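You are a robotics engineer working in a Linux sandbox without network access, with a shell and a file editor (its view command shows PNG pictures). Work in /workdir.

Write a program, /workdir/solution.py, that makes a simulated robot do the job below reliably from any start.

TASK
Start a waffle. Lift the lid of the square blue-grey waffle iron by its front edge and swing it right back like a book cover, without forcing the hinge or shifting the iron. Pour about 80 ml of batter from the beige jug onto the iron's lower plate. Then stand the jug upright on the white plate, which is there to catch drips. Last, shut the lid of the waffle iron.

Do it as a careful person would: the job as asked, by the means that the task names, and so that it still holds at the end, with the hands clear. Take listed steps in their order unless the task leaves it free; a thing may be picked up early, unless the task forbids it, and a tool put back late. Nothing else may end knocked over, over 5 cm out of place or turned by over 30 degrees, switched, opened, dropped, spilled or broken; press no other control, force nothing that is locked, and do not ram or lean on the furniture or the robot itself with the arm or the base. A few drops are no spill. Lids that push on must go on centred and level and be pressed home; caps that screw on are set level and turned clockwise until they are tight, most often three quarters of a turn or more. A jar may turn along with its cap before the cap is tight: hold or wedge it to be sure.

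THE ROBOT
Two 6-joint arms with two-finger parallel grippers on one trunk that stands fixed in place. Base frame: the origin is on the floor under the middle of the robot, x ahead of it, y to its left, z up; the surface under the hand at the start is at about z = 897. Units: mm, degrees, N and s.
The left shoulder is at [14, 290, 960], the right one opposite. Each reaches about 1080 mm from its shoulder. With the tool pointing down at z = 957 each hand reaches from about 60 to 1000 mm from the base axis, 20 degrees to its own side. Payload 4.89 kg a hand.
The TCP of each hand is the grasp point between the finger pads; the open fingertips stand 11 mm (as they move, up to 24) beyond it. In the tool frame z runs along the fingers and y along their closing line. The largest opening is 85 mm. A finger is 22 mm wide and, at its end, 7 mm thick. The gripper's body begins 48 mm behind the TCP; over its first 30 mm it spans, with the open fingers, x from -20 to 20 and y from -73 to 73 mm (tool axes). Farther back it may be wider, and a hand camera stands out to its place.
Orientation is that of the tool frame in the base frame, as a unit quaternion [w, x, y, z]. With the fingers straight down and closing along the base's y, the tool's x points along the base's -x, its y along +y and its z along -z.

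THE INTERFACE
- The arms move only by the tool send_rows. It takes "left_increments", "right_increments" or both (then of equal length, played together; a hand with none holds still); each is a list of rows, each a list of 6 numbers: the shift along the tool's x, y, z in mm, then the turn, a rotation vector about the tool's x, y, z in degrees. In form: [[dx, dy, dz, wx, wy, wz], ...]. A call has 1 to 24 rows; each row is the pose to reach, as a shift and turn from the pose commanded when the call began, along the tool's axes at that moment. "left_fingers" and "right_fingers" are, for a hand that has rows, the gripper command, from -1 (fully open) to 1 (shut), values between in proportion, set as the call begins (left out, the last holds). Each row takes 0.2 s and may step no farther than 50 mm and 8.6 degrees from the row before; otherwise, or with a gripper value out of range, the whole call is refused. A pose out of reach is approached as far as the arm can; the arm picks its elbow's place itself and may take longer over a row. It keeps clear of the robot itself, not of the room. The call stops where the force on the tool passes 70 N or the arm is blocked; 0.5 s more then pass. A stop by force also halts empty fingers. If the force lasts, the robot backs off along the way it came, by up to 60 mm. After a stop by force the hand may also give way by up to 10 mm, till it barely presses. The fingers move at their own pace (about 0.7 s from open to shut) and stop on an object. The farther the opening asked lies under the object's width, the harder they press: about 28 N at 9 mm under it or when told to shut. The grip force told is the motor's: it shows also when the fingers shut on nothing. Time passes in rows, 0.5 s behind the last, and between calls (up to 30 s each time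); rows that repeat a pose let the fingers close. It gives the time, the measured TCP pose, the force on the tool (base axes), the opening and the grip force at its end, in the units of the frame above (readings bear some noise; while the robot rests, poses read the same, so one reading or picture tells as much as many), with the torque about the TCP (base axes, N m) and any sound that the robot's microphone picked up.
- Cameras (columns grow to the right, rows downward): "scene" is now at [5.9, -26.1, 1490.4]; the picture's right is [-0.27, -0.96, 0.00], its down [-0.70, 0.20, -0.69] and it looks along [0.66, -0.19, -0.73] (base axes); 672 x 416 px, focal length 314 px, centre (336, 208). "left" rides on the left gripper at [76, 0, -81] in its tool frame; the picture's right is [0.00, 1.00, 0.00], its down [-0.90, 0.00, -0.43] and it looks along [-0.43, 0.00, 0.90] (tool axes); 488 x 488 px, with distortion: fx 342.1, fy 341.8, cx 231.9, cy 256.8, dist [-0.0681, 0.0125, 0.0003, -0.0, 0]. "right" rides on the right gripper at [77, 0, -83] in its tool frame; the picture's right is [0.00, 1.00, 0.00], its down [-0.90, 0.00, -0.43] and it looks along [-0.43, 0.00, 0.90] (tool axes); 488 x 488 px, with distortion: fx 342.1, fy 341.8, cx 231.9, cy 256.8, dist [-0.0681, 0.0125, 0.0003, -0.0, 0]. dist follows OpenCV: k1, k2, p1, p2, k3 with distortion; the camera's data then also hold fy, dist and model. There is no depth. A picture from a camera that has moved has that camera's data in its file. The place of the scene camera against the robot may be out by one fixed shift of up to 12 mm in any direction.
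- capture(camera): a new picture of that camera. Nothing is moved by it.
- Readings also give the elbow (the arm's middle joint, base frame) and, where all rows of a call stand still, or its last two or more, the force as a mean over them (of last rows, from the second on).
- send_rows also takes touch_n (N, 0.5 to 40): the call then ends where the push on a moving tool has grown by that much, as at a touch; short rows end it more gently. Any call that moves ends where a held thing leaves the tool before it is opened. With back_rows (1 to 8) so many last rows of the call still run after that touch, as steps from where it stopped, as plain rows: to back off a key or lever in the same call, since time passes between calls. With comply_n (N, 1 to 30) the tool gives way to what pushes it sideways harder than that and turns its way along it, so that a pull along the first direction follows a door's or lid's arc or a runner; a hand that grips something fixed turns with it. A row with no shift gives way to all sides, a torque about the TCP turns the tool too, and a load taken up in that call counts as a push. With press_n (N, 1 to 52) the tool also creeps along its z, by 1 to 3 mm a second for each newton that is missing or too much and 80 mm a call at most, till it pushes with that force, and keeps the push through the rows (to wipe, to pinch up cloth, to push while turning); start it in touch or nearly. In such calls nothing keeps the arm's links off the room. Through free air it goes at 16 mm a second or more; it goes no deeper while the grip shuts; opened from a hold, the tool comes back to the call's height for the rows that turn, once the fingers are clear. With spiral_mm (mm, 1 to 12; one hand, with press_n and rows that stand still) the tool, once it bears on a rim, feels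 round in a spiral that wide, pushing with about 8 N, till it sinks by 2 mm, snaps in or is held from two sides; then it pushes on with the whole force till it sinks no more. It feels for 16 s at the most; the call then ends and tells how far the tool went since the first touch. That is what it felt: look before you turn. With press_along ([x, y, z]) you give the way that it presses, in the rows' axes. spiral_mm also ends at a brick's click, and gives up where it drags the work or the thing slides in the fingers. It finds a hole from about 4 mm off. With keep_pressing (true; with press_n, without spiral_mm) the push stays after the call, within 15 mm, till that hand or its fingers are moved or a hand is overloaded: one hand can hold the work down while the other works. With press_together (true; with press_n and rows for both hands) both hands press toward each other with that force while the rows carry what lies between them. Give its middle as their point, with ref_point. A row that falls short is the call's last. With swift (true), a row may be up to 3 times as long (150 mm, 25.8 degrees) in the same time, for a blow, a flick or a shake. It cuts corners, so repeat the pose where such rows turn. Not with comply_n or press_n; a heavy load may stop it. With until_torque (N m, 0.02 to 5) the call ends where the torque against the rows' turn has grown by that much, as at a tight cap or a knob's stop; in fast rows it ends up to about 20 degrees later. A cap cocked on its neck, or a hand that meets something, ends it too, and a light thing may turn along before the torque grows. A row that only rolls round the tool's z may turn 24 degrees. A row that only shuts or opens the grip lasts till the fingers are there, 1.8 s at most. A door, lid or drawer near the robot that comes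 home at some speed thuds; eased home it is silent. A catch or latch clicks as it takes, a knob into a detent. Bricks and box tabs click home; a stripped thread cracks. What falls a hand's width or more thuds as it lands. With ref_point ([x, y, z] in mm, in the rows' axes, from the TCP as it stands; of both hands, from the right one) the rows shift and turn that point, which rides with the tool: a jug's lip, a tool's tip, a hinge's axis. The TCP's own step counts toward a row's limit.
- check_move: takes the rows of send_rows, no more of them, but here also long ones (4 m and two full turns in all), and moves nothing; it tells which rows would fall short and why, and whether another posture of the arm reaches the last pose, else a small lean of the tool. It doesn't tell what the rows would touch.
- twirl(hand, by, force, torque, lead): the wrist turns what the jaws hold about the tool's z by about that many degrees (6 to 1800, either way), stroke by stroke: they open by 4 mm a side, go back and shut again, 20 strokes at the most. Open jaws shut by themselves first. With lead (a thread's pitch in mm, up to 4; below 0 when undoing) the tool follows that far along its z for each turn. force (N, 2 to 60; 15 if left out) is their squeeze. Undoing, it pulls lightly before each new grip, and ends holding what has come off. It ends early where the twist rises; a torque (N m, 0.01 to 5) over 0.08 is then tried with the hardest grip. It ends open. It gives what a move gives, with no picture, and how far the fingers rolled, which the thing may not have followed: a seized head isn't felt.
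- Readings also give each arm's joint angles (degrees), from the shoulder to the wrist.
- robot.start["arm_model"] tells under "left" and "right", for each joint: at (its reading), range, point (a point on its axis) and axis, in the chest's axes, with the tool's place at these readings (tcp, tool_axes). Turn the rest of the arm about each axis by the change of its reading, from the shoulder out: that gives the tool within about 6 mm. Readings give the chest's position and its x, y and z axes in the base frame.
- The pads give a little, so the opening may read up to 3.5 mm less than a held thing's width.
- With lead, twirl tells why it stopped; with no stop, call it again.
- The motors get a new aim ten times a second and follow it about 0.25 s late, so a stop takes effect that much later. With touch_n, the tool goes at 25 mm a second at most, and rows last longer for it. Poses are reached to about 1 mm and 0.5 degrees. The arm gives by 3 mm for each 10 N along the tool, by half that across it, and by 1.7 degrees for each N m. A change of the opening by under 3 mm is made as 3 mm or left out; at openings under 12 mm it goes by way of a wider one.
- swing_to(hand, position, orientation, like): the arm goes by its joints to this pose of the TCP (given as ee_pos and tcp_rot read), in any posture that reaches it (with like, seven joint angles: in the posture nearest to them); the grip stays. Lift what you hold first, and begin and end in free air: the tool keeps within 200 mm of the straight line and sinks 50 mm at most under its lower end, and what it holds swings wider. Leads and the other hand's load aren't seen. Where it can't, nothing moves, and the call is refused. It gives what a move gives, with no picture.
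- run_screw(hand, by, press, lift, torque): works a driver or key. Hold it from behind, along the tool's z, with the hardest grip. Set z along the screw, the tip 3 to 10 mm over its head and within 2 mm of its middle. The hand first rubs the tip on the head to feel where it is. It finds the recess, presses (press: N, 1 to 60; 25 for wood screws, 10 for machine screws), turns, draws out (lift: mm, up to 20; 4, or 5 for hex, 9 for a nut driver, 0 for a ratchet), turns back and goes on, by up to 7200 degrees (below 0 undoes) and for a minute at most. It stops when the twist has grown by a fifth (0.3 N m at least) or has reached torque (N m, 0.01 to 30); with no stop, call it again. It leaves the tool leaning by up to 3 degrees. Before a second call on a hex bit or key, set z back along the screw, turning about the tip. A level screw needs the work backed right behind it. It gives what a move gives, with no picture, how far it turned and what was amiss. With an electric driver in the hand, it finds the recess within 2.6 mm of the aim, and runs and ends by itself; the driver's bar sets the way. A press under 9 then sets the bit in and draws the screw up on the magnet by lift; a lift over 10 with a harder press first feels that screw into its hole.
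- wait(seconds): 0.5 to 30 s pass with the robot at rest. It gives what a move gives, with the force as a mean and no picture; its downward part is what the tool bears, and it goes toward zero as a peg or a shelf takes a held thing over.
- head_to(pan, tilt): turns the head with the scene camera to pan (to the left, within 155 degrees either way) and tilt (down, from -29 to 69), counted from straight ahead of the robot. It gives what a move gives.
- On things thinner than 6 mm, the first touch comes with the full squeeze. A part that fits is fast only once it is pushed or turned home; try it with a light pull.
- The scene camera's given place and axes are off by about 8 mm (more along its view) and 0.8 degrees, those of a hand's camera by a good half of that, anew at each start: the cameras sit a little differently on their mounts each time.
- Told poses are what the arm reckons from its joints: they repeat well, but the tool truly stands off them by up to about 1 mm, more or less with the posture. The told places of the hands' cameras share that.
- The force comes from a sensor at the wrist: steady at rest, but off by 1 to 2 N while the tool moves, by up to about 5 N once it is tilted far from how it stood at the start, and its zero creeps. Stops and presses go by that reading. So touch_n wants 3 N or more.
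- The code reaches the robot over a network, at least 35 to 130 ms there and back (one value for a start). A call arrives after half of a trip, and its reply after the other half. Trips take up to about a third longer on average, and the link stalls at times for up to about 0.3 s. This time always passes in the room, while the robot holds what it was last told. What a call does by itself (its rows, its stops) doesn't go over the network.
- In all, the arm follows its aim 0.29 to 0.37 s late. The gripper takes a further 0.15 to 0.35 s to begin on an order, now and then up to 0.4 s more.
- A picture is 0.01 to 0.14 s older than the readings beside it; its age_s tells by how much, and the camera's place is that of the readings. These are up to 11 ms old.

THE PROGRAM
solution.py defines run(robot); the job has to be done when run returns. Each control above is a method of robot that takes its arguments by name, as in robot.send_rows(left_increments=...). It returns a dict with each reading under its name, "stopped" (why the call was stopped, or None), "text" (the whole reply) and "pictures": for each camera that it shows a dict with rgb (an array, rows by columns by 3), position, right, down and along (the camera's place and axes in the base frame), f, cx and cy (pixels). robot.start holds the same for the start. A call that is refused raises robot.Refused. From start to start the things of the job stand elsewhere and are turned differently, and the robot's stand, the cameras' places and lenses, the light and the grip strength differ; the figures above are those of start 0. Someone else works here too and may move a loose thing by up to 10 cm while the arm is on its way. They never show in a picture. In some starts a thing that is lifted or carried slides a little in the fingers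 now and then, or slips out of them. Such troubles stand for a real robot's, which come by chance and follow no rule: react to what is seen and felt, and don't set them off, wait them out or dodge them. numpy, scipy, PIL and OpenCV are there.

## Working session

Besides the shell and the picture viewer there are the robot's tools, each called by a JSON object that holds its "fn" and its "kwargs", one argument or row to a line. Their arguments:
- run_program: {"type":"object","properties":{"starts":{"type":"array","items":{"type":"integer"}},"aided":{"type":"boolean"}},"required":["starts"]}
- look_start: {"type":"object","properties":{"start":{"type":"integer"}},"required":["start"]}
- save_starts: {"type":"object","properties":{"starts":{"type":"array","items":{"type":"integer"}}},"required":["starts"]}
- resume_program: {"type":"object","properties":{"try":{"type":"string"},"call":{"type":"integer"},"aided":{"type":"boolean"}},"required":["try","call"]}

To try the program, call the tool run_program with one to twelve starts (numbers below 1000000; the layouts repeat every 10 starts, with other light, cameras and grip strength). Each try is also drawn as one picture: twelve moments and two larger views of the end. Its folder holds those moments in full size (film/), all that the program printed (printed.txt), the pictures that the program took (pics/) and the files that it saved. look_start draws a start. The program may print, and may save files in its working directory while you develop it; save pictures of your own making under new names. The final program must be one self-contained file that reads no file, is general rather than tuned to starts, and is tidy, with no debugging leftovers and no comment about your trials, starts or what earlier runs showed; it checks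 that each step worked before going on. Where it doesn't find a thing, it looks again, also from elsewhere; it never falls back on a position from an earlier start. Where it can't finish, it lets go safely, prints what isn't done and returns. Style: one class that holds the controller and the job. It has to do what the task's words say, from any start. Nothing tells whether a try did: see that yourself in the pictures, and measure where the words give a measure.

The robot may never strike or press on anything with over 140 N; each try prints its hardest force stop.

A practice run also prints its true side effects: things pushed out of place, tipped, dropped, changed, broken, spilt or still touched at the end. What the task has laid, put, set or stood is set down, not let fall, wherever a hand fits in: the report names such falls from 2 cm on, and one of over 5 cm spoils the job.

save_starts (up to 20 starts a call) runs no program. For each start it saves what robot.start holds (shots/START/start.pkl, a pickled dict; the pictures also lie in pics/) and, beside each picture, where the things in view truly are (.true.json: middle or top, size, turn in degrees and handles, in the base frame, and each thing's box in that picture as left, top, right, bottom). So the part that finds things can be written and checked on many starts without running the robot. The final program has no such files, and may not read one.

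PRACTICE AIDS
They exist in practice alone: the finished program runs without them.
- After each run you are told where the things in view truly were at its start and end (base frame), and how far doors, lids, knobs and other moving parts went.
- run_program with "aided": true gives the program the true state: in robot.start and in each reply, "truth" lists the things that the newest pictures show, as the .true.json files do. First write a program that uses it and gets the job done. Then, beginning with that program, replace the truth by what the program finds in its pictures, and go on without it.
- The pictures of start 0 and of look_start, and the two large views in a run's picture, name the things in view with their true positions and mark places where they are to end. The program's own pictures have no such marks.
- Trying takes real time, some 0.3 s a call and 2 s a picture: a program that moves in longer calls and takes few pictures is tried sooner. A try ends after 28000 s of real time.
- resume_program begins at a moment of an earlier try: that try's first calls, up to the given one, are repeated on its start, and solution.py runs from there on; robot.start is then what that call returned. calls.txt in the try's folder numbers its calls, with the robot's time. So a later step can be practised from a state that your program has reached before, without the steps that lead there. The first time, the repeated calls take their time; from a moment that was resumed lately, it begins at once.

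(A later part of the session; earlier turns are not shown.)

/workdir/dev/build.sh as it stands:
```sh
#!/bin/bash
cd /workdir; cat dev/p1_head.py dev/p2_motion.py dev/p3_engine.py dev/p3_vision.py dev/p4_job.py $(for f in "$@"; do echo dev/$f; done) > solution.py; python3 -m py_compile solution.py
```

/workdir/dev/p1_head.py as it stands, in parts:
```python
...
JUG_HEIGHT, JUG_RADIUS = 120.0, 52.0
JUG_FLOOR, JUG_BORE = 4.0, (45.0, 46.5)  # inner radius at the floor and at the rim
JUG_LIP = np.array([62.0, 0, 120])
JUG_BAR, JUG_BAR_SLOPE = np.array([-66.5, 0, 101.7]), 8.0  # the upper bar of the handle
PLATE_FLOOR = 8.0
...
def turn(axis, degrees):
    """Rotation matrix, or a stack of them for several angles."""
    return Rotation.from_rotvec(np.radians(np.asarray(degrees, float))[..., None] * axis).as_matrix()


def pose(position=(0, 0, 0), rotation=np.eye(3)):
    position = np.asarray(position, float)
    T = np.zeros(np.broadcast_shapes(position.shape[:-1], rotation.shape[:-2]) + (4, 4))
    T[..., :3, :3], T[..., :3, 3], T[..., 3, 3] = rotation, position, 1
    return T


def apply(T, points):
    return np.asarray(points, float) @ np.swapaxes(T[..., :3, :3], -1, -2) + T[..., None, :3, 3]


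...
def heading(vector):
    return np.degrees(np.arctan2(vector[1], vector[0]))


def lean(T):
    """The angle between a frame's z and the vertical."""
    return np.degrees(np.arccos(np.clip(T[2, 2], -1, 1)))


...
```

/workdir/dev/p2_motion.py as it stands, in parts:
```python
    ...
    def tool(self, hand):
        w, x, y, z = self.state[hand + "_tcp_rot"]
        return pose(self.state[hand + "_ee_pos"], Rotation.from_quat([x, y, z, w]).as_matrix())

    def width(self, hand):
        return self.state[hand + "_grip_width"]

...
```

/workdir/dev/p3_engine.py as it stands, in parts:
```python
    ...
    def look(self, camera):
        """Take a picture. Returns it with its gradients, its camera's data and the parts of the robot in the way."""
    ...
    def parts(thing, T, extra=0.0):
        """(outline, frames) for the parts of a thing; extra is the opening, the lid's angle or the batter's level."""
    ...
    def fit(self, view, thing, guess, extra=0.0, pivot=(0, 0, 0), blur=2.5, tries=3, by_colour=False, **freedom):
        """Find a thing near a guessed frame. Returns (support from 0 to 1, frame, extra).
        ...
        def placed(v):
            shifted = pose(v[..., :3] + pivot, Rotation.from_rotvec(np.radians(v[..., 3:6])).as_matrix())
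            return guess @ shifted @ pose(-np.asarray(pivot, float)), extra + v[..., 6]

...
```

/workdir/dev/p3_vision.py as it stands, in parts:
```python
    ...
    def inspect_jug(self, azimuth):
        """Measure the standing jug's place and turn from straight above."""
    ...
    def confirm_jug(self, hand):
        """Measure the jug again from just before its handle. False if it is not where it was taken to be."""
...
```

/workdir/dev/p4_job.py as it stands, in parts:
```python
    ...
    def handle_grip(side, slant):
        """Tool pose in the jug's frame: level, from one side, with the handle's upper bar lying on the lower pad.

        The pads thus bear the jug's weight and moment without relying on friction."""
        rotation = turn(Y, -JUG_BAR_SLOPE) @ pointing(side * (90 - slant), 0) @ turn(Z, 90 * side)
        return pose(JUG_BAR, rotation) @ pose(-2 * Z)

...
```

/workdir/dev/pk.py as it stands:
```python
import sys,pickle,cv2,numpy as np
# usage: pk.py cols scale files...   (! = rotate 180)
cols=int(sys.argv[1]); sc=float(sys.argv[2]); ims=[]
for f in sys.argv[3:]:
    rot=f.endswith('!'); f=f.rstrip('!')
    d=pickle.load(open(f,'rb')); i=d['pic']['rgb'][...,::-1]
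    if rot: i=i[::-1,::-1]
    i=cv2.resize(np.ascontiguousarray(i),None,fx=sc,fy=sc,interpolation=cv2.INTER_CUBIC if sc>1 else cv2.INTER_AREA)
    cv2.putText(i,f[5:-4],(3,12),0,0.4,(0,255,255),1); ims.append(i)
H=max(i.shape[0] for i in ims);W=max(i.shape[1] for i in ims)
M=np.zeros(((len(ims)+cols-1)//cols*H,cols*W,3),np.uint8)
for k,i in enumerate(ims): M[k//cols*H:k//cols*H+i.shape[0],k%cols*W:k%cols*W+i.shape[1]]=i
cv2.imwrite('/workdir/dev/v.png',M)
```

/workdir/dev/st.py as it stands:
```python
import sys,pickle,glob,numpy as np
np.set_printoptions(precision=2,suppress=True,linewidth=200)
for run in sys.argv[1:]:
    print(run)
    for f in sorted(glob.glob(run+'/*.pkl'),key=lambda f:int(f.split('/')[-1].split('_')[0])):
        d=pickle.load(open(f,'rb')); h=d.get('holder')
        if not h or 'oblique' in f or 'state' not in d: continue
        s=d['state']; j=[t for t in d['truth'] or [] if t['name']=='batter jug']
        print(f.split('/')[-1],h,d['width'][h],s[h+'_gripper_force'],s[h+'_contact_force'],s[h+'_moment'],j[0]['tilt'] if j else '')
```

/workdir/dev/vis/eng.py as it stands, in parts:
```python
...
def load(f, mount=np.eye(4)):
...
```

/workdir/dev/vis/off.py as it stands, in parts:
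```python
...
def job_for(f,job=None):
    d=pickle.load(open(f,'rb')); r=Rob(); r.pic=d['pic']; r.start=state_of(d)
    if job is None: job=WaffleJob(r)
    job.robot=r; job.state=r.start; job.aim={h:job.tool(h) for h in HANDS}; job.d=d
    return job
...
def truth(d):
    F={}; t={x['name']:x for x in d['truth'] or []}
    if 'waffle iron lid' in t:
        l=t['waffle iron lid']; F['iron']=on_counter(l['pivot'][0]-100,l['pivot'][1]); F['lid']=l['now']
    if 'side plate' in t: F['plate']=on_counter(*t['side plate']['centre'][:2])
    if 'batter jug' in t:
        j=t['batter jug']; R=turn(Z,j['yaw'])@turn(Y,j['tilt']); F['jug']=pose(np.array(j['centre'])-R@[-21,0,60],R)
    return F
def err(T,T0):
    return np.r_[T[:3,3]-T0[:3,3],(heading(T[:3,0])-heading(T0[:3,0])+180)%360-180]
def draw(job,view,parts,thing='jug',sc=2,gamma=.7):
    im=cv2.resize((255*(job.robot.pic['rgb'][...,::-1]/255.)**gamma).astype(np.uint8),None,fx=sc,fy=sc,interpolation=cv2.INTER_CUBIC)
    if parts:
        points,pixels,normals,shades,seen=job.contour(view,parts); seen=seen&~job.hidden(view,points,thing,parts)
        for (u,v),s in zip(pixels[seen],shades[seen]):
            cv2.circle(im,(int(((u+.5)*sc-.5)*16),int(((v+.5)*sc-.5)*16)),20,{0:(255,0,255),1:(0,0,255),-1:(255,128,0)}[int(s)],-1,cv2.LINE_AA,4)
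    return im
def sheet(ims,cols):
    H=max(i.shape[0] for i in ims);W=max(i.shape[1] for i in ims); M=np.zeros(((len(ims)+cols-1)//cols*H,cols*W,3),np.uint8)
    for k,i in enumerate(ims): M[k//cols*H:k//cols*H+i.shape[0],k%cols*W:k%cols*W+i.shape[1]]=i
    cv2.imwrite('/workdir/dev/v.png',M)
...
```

```bash
cd /workdir; cat runs/016_start0/printed.txt | cut -c1-200 | head -40; echo; cat runs/017_start0/printed.txt | cut -c1-200 | head -40; python3 dev/st.py runs/018_start0 | head -40
```

```text
19 inspect iron 0.61 -0.06 err [-0.8  0.5 -0.3] yaw 0.6 lid true -0.0
19 done: find the iron, the jug and the plate
   lid plan ('left', (35, 0, 1, 0))
25 confirm iron 0.5 -0.27 err [-0.4  1.1 -0.2] yaw 0.4 lid true -0.0
77 confirm iron 0.72 97.48 err [-0.5 -0.2 -0.2] yaw 0.4 lid true 97.4
   lid force 6.3
77 done: open the lid
89 inspect jug 0.71 0.41 err [0.1 0.7 0. ] yaw -0.5 tilt 0.0 true 0
   jug plan right 90 azimuth -11
102 confirm jug 0.62 0 err [ 0.5 -1.9  1.5] yaw -1.5 tilt 0.0 true 0
109 watch grip 0.48 0 err [ 2.  -2.3 -0.5] yaw -1.2 tilt 0.9 true 1 | grip [-1.  -3.3 -0. ] [-0.1 -1.2 -0.5] w 13.3
114 watch grip 0.61 0 err [-1.2  0.7  0. ] yaw -0.2 tilt 2.4 true 2 | grip [ 1.6  0.9 -0.1] [ 0.1 -2.2 -1.5] w 13.3
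130 level 0.26 [0.21, 0.22, 6.44] err [-0.7 -6.4 14.5] yaw -5.9 tilt 6.4 true 24 | grip [ 2.8  2.2 -3.4] [-1.4 -6.3 -3.6] w 16.9
135 level 0.26 [0.22, 8.79, 6.93] err [ 4.2 -6.2 15.6] yaw -7.4 tilt 6.9 true 24 | grip [ 3.   0.4 -1.6] [-6.6 -2.7 -2.1] w 16.9
140 level 0.24 [0.23, 8.04, 7.0] err [ 0.4 -5.  14.9] yaw -6.8 tilt 7.0 true 24 | grip [ 3.7  1.4 -3.5] [-3.6 -6.1 -2.7] w 16.9
Traceback (most recent call last):
  File "solution.py", line 1199, in run
    Debug(robot).run()
    ~~~~~~~~~~~~~~~~^^
  File "solution.py", line 1129, in run
    step()
    ~~~~^^
  File "solution.py", line 1122, in pour_batter
    self.pour()
    ~~~~~~~~~^^
  File "solution.py", line 1074, in pour
    full = left = self.gauge(place, view)
                  ~~~~~~~~~~^^^^^^^^^^^^^
  File "solution.py", line 1036, in gauge
    raise RuntimeError("the batter's level cannot be read")
RuntimeError: the batter's level cannot be read

115.2 [ 544.5 -205.2 1083.4] 13.3 27.6 [-1.1, -2.2, -2.7] [0.43, 0.24, 0.48] None
116.6 [ 540.4 -184.8 1083.7] 13.3 27.9 [-1.0, -2.2, -3.4] [0.4, 0.17, 0.46] None
117.9 [ 534.5 -151.4 1083.8] 13.3 27.7 [-1.3, -1.9, -2.7] [0.39, 0.28, 0.43] None
119.3 [ 526.1 -108.7 1083.8] 17.2 27.9 [-0.4, -1.3, -3.5] [0.27, 0.22, 0.31] None
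120.7 [ 517.   -58.5 1083.8] 17.2 27.8 [-1.0, -0.8, -3.5] [0.24, 0.24, 0.24] None
122.1 [ 506.7   -5.3 1083. ] 17.2 27.8 [-0.4, -0.3, -3.1] [0.23, 0.27, 0.19] None
123.4 [ 496.9   48.  1082.9] 17.2 28.4 [-0.6, -0.5, -3.7] [0.19, 0.22, 0.18] None
124.8 [ 487.4   97.7 1083. ] 16.9 28.1 [-0.8, -0.2, -3.2] [0.15, 0.29, 0.12] None
126.2 [ 479.1  141.6 1082.8] 16.9 27.7 [-0.8, 0.2, -3.3] [0.14, 0.29, 0.06] None
127.8 [ 473.   176.3 1082.7] 16.9 27.8 [-0.8, 0.2, -3.6] [0.1, 0.24, 0.05] None
129.3 [ 468.7  199.6 1082.4] 16.9 27.9 [-0.4, 0.4, -3.8] [0.11, 0.22, 0.04] None
130.7 [ 466.5  210.4 1082.2] 16.9 28.0 [-0.1, 0.3, -3.2] [0.04, 0.33, 0.04] None
131.7 [ 466.7  211.6 1082.6] 16.9 28.2 [-0.2, 0.5, -4.1] [0.11, 0.21, 0.02] None
132 watch grip 0.26 0 err [  4.9 -19.2  16. ] yaw -9.3 tilt 3.7 true 32 | grip [-4.1  0.5 -0.2] [-0.1 -3.6  0.1] w 16.9
16.9
16.9
16.9
16.9
154 watch grip 0.25 0 err [  8.1 -21.   19.1] yaw -9.2 tilt 0.2 true 32 | grip [-4.3 -1.3 -0.1] [-0.2  0.3  0. ] w 16.9
t: 154.1
left_ee_pos: [320.4, 620.0, 1270.1]
left_tcp_rot: [0.0, 0.001, 1.0, 0.001]
left_contact_force: [0.9, -0.3, 0.4]
left_mean force: [0.98, -0.22, 0.4]
left_moment: [0.05, 0.13, 0.01]
left_grip_width: 34.1
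left_gripper_force: 0.0
left_joint angles: [-61.6, -22.1, 0.0, 88.3, 66.3, 90.0, -61.7]
left_elbow: [-10.1, 276.1, 1354.0]
right_ee_pos: [466.7, 211.6, 1082.5]
right_tcp_rot: [0.395, 0.312, 0.636, 0.585]
right_contact_force: [-0.3, 0.4, -3.9]
right_mean force: [-0.3, 0.49, -3.96]
right_moment: [0.1, 0.23, 0.03]
right_grip_width: 16.9
right_gripper_force: 27.6
right_joint angles: [54.8, 24.3, 0.0, 90.4, 24.5, -114.9, -97.8]
right_elbow: [155.0, -273.1, 1347.1]
chest position: [0.2, 0.1, 959.9]
chest axes: [[1.0, 0.0, -0.0001], [0.0, 1.0, 0.0], [0.0001, 0.0, 1.0]]
runs/018_start0
09_seen_grip.pkl right 13.3 28.1 [-1.0, -1.5, -3.3] [0.42, 0.19, 0.37] 1
10_read_level.pkl right 13.3 27.8 [-0.6, 0.0, -3.6] [0.2, 0.3, 0.09] 1
12_seen_grip.pkl right 13.3 28.1 [0.0, 0.1, -3.9] [0.23, 0.27, 0.09] 1
13_seen_grip.pkl right 12.0 27.6 [-0.5, 0.8, -4.2] [0.21, 0.26, -0.04] 3
16_seen_grip.pkl right 12.7 28.3 [-0.7, 0.6, -4.1] [0.18, 0.28, -0.04] 0
17_read_level.pkl right 12.7 27.9 [-0.9, 0.1, -4.0] [0.22, 0.28, 0.05] 0
19_seen_grip.pkl right 12.7 27.5 [-0.7, 0.0, -3.8] [0.21, 0.3, 0.07] 0
20_seen_grip.pkl right 11.7 27.9 [-0.4, 1.6, -4.2] [0.02, 0.09, -0.11] 42
21_seen_grip.pkl right 11.7 27.5 [-1.0, 1.6, -3.7] [-0.11, 0.11, -0.16] 55
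22_seen_grip.pkl right 11.2 28.2 [0.1, 0.6, -4.2] [0.11, 0.13, 0.02] 30
25_seen_grip.pkl right 12.7 27.7 [-0.8, 0.5, -4.1] [0.2, 0.28, -0.04] 0
26_read_level.pkl right 12.7 28.1 [-0.9, 0.2, -3.7] [0.17, 0.32, 0.03] 0
28_seen_grip.pkl right 12.7 28.0 [-0.9, 0.5, -3.8] [0.19, 0.31, -0.05] 0
29_seen_grip.pkl right 11.7 27.4 [-0.9, 0.8, -4.0] [-0.02, 0.11, -0.06] 41
30_seen_grip.pkl right 11.7 27.8 [-1.1, 0.4, -4.1] [-0.07, 0.07, -0.02] 55
31_read_level.pkl right 11.7 27.6 [-0.2, 0.2, -3.6] [0.2, 0.34, 0.08] 3
33_seen_grip.pkl right 11.7 27.1 [-0.6, 0.7, -3.9] [0.2, 0.3, -0.02] 3
34_seen_grip.pkl right 11.7 27.6 [-0.5, 0.1, -4.1] [0.22, 0.28, 0.05] 3
37_seen_grip.pkl right 12.7 27.4 [-0.6, 1.7, -5.1] [0.13, 0.24, -0.16] 0
38_read_level.pkl right 13.3 27.8 [0.0, 1.6, -4.6] [0.06, 0.27, -0.04] 1
41_seen_grip.pkl right 13.3 27.6 [-0.2, 1.4, -4.4] [0.03, 0.3, -0.06] 1
42_seen_grip.pkl right 12.7 27.8 [-0.8, 1.0, -3.7] [-0.05, 0.15, -0.09] 43
43_seen_grip.pkl right 12.7 27.6 [-1.3, 1.5, -4.1] [-0.1, 0.05, -0.17] 57
44_read_level.pkl right 11.7 28.0 [-0.1, 0.6, -4.4] [0.04, 0.31, 0.0] 4
47_seen_grip.pkl right 11.7 27.7 [-0.3, 1.1, -4.1] [-0.02, 0.34, -0.04] 4
48_seen_grip.pkl right 11.7 27.7 [-1.1, 1.2, -4.1] [-0.03, 0.1, -0.11] 43
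49_seen_grip.pkl right 11.7 27.7 [-0.5, 1.3, -4.1] [-0.1, 0.05, -0.08] 58
50_read_level.pkl right 11.7 28.3 [-0.4, 1.8, -4.1] [0.0, 0.29, -0.1] 1
53_seen_grip.pkl right 11.7 27.8 [0.1, 1.7, -4.3] [0.04, 0.3, -0.05] 1
54_seen_grip.pkl right 11.7 27.4 [-1.2, 1.6, -4.0] [-0.04, 0.08, -0.19] 44
55_seen_grip.pkl right 11.7 28.4 [-0.6, 0.9, -3.5] [-0.01, 0.17, -0.06] 36
58_seen_grip.pkl right 13.3 28.3 [-0.9, 1.1, -3.9] [0.16, 0.29, -0.1] 1
59_seen_grip.pkl right 12.0 27.5 [-1.2, 0.3, -3.1] [0.16, 0.33, -0.01] 2
62_seen_grip.pkl right 11.7 27.9 [-0.7, 1.3, -3.8] [0.11, 0.29, -0.13] 3
63_read_level.pkl right 11.7 28.0 [-0.3, 1.4, -4.2] [0.06, 0.28, -0.08] 3
66_seen_grip.pkl right 11.7 27.8 [0.0, 1.5, -3.8] [0.0, 0.31, -0.04] 3
67_seen_grip.pkl right 11.2 27.0 [-1.1, 1.6, -3.3] [-0.1, 0.14, -0.18] 44
70_seen_grip.pkl right 11.7 27.5 [-0.9, 1.0, -4.0] [0.09, 0.31, -0.14] 3
71_read_level.pkl right 11.7 27.8 [-0.7, 1.1, -4.0] [0.03, 0.3, -0.11] 3
```

```bash
cd /workdir; python3 dev/pk.py 3 1 runs/018_start3/09_seen_grip.pkl runs/018_start3/17_seen_grip.pkl runs/018_start3/24_seen_grip.pkl runs/017_start0/01_watch_grip.pkl runs/018_start0/33_seen_grip.pkl runs/018_start0/75_seen_grip.pkl
```

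```text
(no output)
```

View /workdir/dev/v.png

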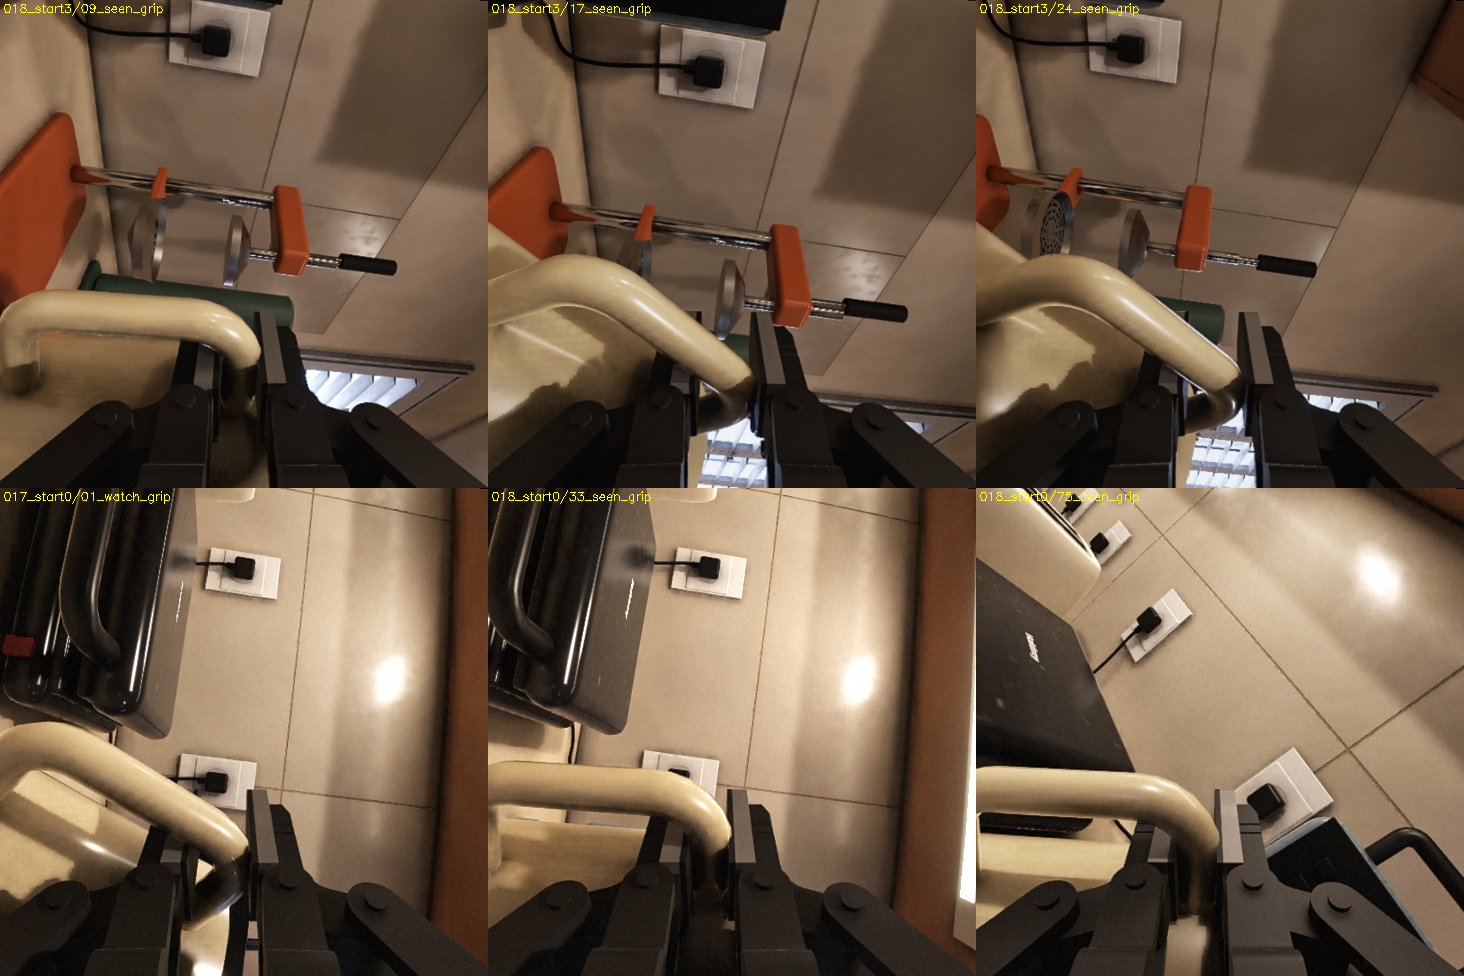

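```bash
cd /workdir; python3 - <<'E'
import re
p='dev/p3_engine.py'; s=open(p).read()
s=s.replace('shifted = pose(v[..., :3] + pivot, Rotation.from_rotvec(np.radians(v[..., 3:6])).as_matrix())','shifted = pose(v[..., :3] + pivot, turn(Z, v[..., 5]) @ turn(Y, v[..., 4]) @ turn(X, v[..., 3]))')
open(p,'w').write(s)
p='dev/p1_head.py'; s=open(p).read()
s=s.replace('JUG_FLOOR, JUG_BORE = 4.0, (45.0, 46.5)','JUG_FLOOR, JUG_BORE = 4.0, (43.8, 48.5)')
s=s.replace('JUG_LIP = np.array([62.0, 0, 120])','JUG_LIP = np.array([57.5, 0, 120])')
s=s.replace('JUG_BAR, JUG_BAR_SLOPE = np.array([-66.5, 0, 101.7]), 8.0  # the upper bar of the handle','JUG_BAR, JUG_BAR_SLOPE = np.array([-64.0, 0, 102.2]), 10.0  # the upper bar of the handle\nJUG_BEND = np.array([-72.5, 0, 88.3])  # the centre of the bend at that bar\'s outer end')
open(p,'w').write(s)
E
cat > dev/vis/s9.py <<'E'
exec(open('/workdir/dev/vis/off.py').read())
ims=[]
for f in sys.argv[2:]:
    job=job_for(f); d=job.d; job.mount=d.get('mount',job.mount); job.at=d['at']; job.holder=d['holder']; job.grip=d['grip']; job.lid_angle=d['lid']
    view=job.look(d['cam']); t=time.time(); F=truth(d).get('jug'); h=job.holder
    side=np.sign(job.grip[1,2]); tool=job.tool(h); w=job.width(h)
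    nominal=tool@np.linalg.inv(job.handle_grip(side,0))
    thing=sys.argv[1]
    if w>15:
        up=turn(Y,-JUG_BAR_SLOPE)@Z
        guess=nominal@pose(JUG_BAR-11.5*up-JUG_BEND)
        s,J,_=job.fit(view,thing,guess,pivot=JUG_BEND,tries=8,blur=4,x=(3,3),y=(12,3),z=1.5,rx=2,ry=(72,3),rz=(21,7))
    else:
        s,J,_=job.fit(view,thing,nominal,pivot=(0,0,113),tries=8,blur=4,x=1.5,y=(30,2),z=0.7,rx=1,ry=(6,2),rz=(24,2))
    g=np.linalg.inv(J)@tool
    e=Rotation.from_matrix((np.linalg.inv(nominal)@J)[:3,:3]).as_euler('xyz',degrees=True)
    print(f[5:],w,f'{s:.2f} err {(apply(J,[(-21,0,60)])-apply(F,[(-21,0,60)]))[0].round(1)} yaw {(heading(np.cross(J[:3,1],Z))-heading(F[:3,0])+180)%360-180:.1f} tilt {lean(J):.1f}/{lean(F):.0f} tcp {g[:3,3].round(1)} rot {e.round(1)}',round(time.time()-t,1))
    ims.append(draw(job,view,job.parts('jug',J),sc=1))
sheet(ims[:9],3)
E
python3 dev/vis/s9.py handle runs/018_start3/{17,18,20,22,24,26}_seen_grip.pkl runs/017_start0/0[12]_watch_grip.pkl runs/018_start0/{33,66,67,74,75,76,80}_seen_grip.pkl
```

```text
018_start3/17_seen_grip.pkl 18.5 0.64 err [ 1.9 -1.1 -1.9] yaw -3.2 tilt 46.5/45 tcp [-84.    0.2  92.6] rot [-0.  44.7 14.1] 0.3
018_start3/18_seen_grip.pkl 18.5 0.63 err [ 2.  -1.6 -1.5] yaw -3.3 tilt 46.3/45 tcp [-84.1  -0.1  92.4] rot [-0.1 44.5 13.9] 0.3
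018_start3/20_seen_grip.pkl 18.5 0.55 err [ 4.1 -1.5 -2. ] yaw -1.2 tilt 46.3/45 tcp [-84.   -0.8  92.4] rot [-0.2 44.7 15.9] 0.2
018_start3/22_seen_grip.pkl 18.5 0.58 err [ 1.6  1.5 -1. ] yaw -1.3 tilt 46.5/45 tcp [-81.8   1.5  94.3] rot [-0.2 44.9 15.8] 0.2
018_start3/24_seen_grip.pkl 18.5 0.56 err [-3.4  1.1  0.3] yaw -6.0 tilt 43.8/45 tcp [-79.8   5.   95. ] rot [-0.3 42.2 11.1] 0.2
018_start3/26_seen_grip.pkl 18.5 0.56 err [-0.6  0.3 -0.2] yaw -4.2 tilt 45.4/45 tcp [-81.7   2.1  93.6] rot [-0.8 43.7 12.6] 0.2
017_start0/01_watch_grip.pkl 16.9 0.57 err [-2.4 -6.8 -1.3] yaw -14.1 tilt 30.5/32 tcp [-81.2  -2.4  96.4] rot [ 0.1 28.4 -4.9] 0.2
017_start0/02_watch_grip.pkl 16.9 0.56 err [-2.2 -6.6 -1.3] yaw -13.2 tilt 30.6/32 tcp [-81.1  -2.1  96.2] rot [ 0.1 28.5 -4. ] 0.2
018_start0/33_seen_grip.pkl 11.7 0.58 err [-10.2  -5.7  -3.5] yaw -8.7 tilt 0.7/3 tcp [-64.4   3.7 104.5] rot [-0.3 -2.1 -1.8] 0.3
018_start0/66_seen_grip.pkl 11.7 0.28 err [-5.1 -2.4 -2. ] yaw 5.7 tilt 4.3/3 tcp [-62.4  12.2  99.8] rot [0.1 2.2 8.9] 0.3
018_start0/67_seen_grip.pkl 11.2 0.60 err [-2.6  1.4 -4.2] yaw -0.5 tilt 45.6/44 tcp [-64.4   2.4 106.7] rot [ 0.  -4.   0.5] 0.3
018_start0/74_seen_grip.pkl 11.7 0.41 err [ -5.3 -10.8  -4.8] yaw -0.0 tilt 1.3/3 tcp [-64.1  11.9 105.9] rot [-0.1 -3.3  1.2] 0.3
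018_start0/75_seen_grip.pkl 11.2 0.46 err [-21.7 -20.9  -5.3] yaw -23.5 tilt 48.4/45 tcp [-74.8  11.1 103.7] rot [  0.   -1.2 -23. ] 0.3
018_start0/76_seen_grip.pkl 11.2 0.48 err [ 1.4  5.3 -4.8] yaw -0.9 tilt 45.2/45 tcp [-65.1   5.4 107.3] rot [-0.  -4.5 11.1] 0.3
018_start0/80_seen_grip.pkl 11.2 0.47 err [ 3.3  6.9 -5.6] yaw 0.2 tilt 44.5/45 tcp [-65.5   4.5 108.2] rot [-0.1 -5.3 12.8] 0.3
```

```bash
cd /workdir; cat > dev/vis/s10.py <<'E'
exec(open('/workdir/dev/vis/off.py').read())
ims=[]
for f in sys.argv[1:]:
    job=job_for(f); d=job.d; job.mount=d.get('mount',job.mount); job.at=d['at']; job.holder=None; job.lid_angle=d.get('lid',98)
    view=job.look(d['cam']); F=truth(d).get('jug'); out=[]
    job.look=lambda c:view; job.go_and_look=lambda *a:d['cam']
    job.note=lambda what,s,T,x:out.append(f'{what} {s:.2f} {x:.2f} err {(apply(T,[JUG_BAR])-apply(F,[JUG_BAR]))[0]@F[:3,:3]} yaw {err(T,F)[3]:.1f}')
    if 'inspect' in f: job.inspect_jug(0)
    else: job.confirm_jug(d['cam'])
    print(f[5:],*out)
    ims.append(draw(job,view,job.parts('jug',job.at['jug']),sc=1))
sheet(ims[:12],4)
E
python3 dev/vis/s10.py runs/018_start0/*inspect_jug.pkl runs/018_start3/*inspect_jug.pkl runs/018_start[17]/*inspect_jug.pkl
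```

```text
018_start0/07_inspect_jug.pkl inspect jug 0.67 0.37 err [-0.66  0.42  0.  ] yaw -0.4
018_start0/14_inspect_jug.pkl inspect jug 0.68 0.62 err [-0.53 -0.82 -0.36] yaw 0.1
018_start0/23_inspect_jug.pkl inspect jug 0.57 0.40 err [-0.8   0.25 -0.36] yaw -0.2
018_start0/35_inspect_jug.pkl inspect jug 0.66 0.55 err [-0.66  0.36 -0.36] yaw 0.1
018_start0/56_inspect_jug.pkl inspect jug 0.54 0.35 err [-0.13 -8.68 -0.36] yaw 7.4
018_start0/60_inspect_jug.pkl inspect jug 0.66 0.57 err [-0.74 -0.91 -0.36] yaw 0.5
018_start0/68_inspect_jug.pkl inspect jug 0.60 0.50 err [-0.93 -0.34 -0.36] yaw 0.3
018_start3/07_inspect_jug.pkl inspect jug 0.67 0.59 err [0.27 0.7  0.  ] yaw 0.1
018_start3/15_inspect_jug.pkl inspect jug 0.63 0.60 err [-0.93  0.69  0.29] yaw -0.4
018_start1/08_inspect_jug.pkl inspect jug 0.65 0.45 err [ 0.36 -0.52  0.  ] yaw -0.0
018_start1/48_inspect_jug.pkl inspect jug 0.64 0.60 err [ 0.02 -1.42  0.  ] yaw 0.8
018_start7/07_inspect_jug.pkl inspect jug 0.52 0.42 err [0.4 0.9 0. ] yaw -0.5
018_start7/08_inspect_jug.pkl inspect jug 0.54 0.41 err [0.76 1.16 0.  ] yaw -0.5
018_start7/35_inspect_jug.pkl inspect jug 0.65 0.51 err [-0.2 -0.3  0. ] yaw 0.6
```

View /workdir/dev/v.png

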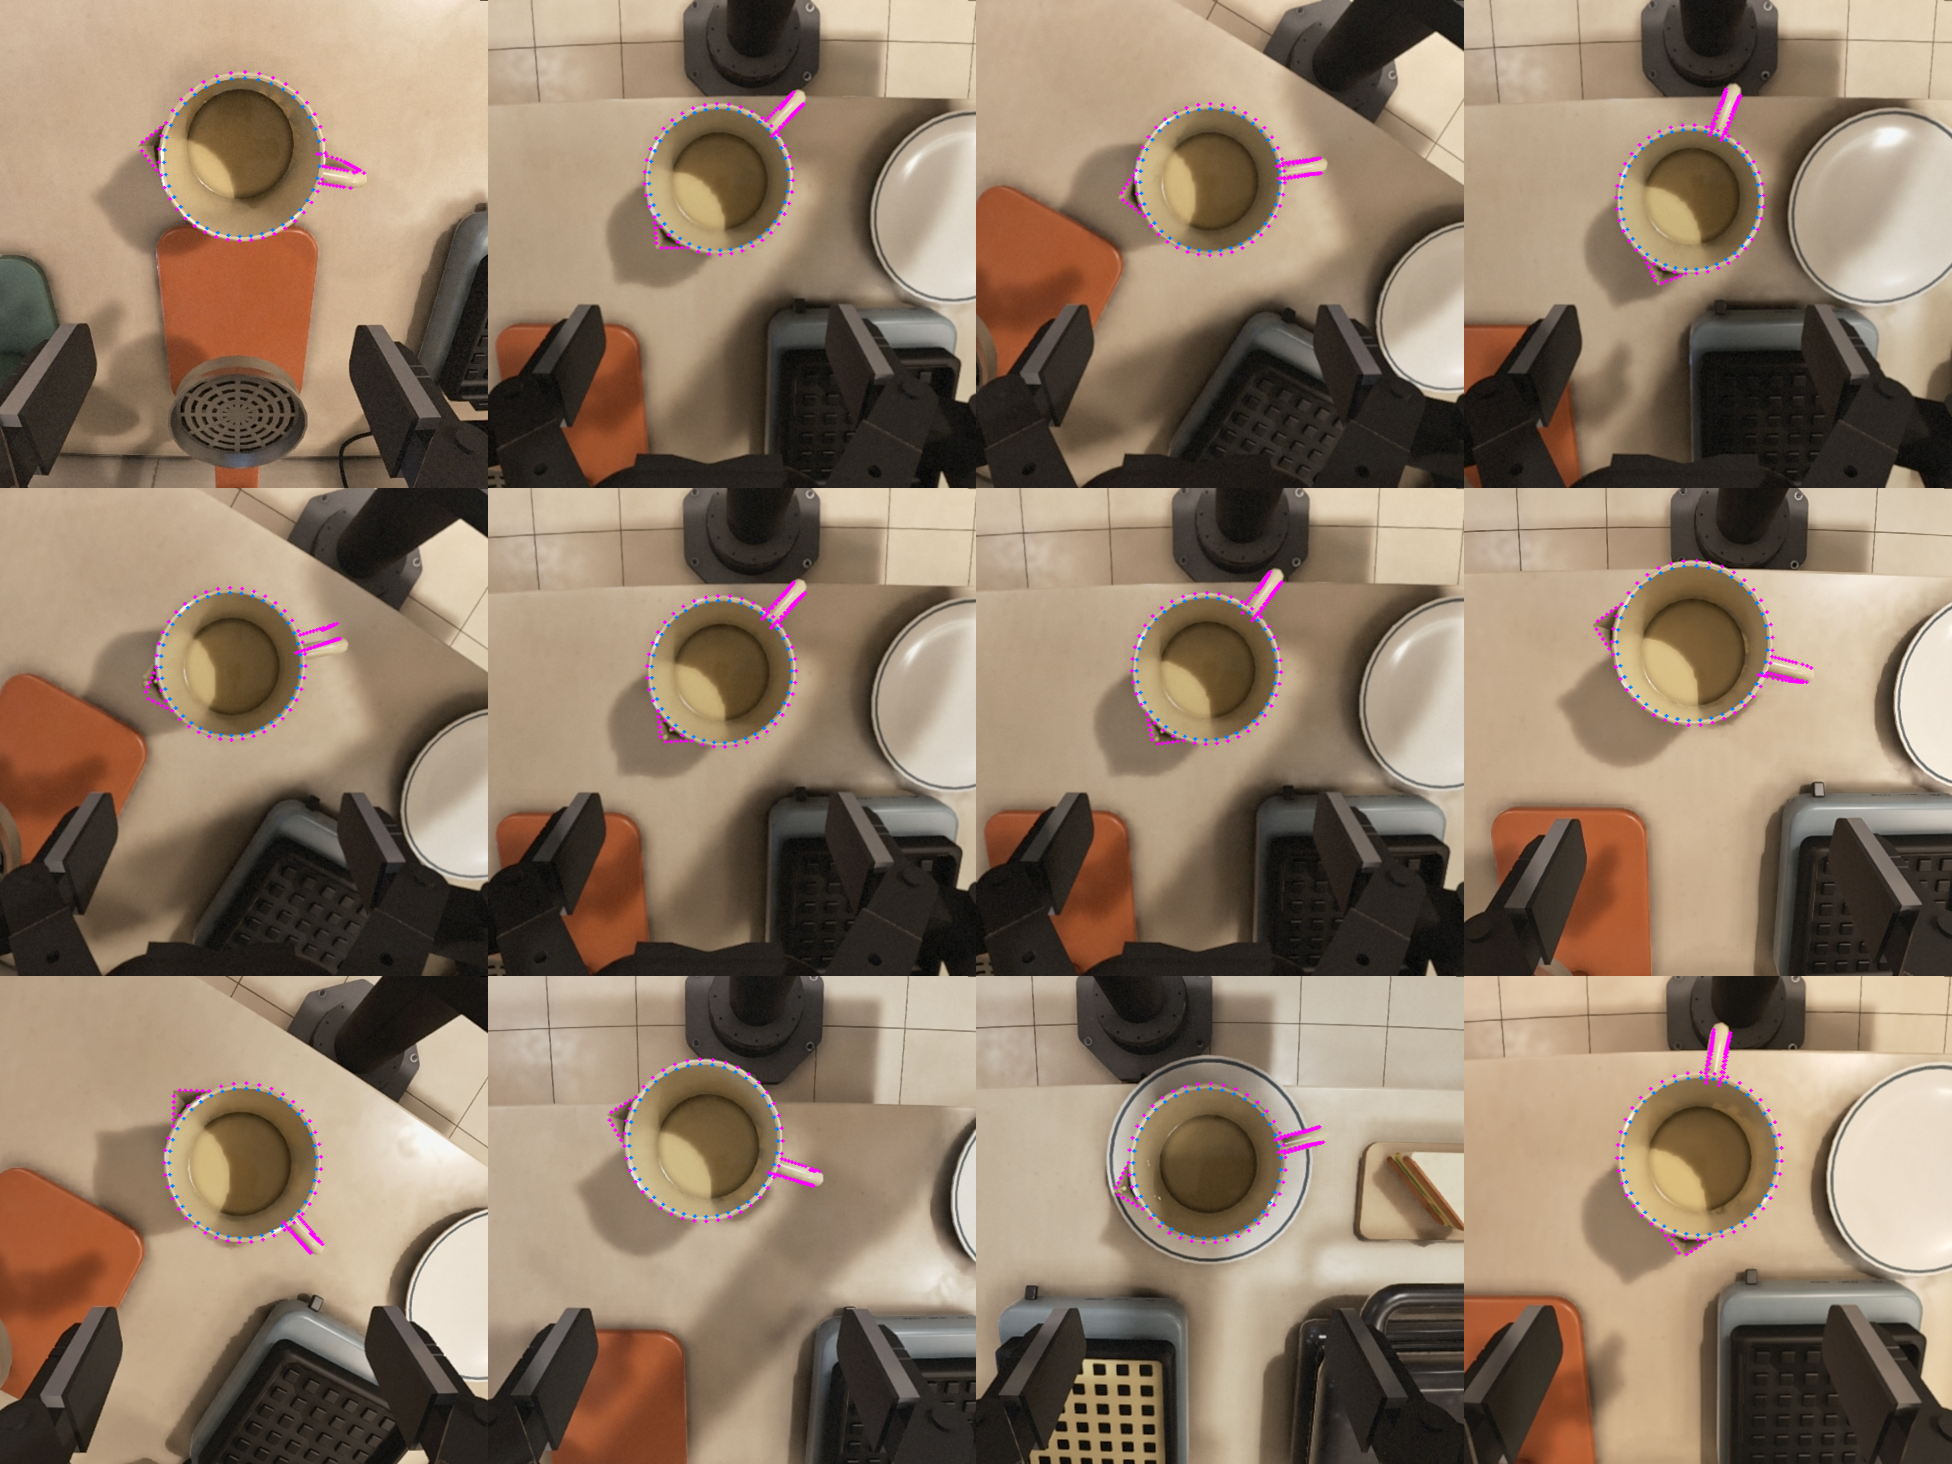

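```bash
cd /workdir; python3 dev/vis/s10.py runs/018_start0/*confirm_jug.pkl runs/018_start3/*confirm_jug.pkl runs/018_start[17]/*confirm_jug.pkl runs/016*/*confirm_jug.pkl; cp dev/v.png dev/v1.png; python3 - <<'E'
import pickle,cv2,numpy as np
ims=[]
for f,(u,v) in (('018_start0/56',(165,195)),('018_start0/07',(160,145)),('018_start1/08',(135,135)),('018_start7/07',(200,260))):
    i=pickle.load(open(f'/workdir/runs/{f}_inspect_jug.pkl','rb'))['pic']['rgb'][...,::-1]
    ims.append(cv2.resize(np.ascontiguousarray(i[v-35:v+35,u-35:u+35]),None,fx=6,fy=6,interpolation=cv2.INTER_CUBIC))
cv2.imwrite('/workdir/dev/v.png',np.hstack(ims))
E
```

```text
018_start0/08_confirm_jug.pkl confirm jug 0.63 0.00 err [1.43 1.67 1.61] yaw -0.9
018_start0/15_confirm_jug.pkl confirm jug 0.53 0.00 err [1.21 0.07 1.39] yaw -6.2
018_start0/24_confirm_jug.pkl confirm jug 0.56 0.00 err [1.97 2.56 0.83] yaw -8.2
018_start0/36_confirm_jug.pkl confirm jug 0.60 0.00 err [1.13 1.11 1.72] yaw -1.1
018_start0/57_confirm_jug.pkl confirm jug 0.56 0.00 err [0.44 1.2  1.45] yaw -2.0
018_start0/61_confirm_jug.pkl confirm jug 0.67 0.00 err [1.02 0.2  1.61] yaw -0.2
018_start0/69_confirm_jug.pkl confirm jug 0.64 0.00 err [0.3  0.84 1.44] yaw -0.4
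018_start3/08_confirm_jug.pkl confirm jug 0.59 0.00 err [0.06 0.96 0.76] yaw 0.5
018_start3/16_confirm_jug.pkl confirm jug 0.63 0.00 err [-0.6   1.69  0.63] yaw -0.4
018_start1/09_confirm_jug.pkl confirm jug 0.58 0.00 err [-0.12  0.85 -0.23] yaw -0.7
018_start7/09_confirm_jug.pkl confirm jug 0.62 0.00 err [0.32 0.06 0.13] yaw -0.1
016_start0/08_confirm_jug.pkl confirm jug 0.62 0.00 err [1.75 1.93 1.52] yaw -1.5
016_start9/08_confirm_jug.pkl confirm jug 0.60 0.00 err [-0.25  1.32  0.93] yaw -0.9
```

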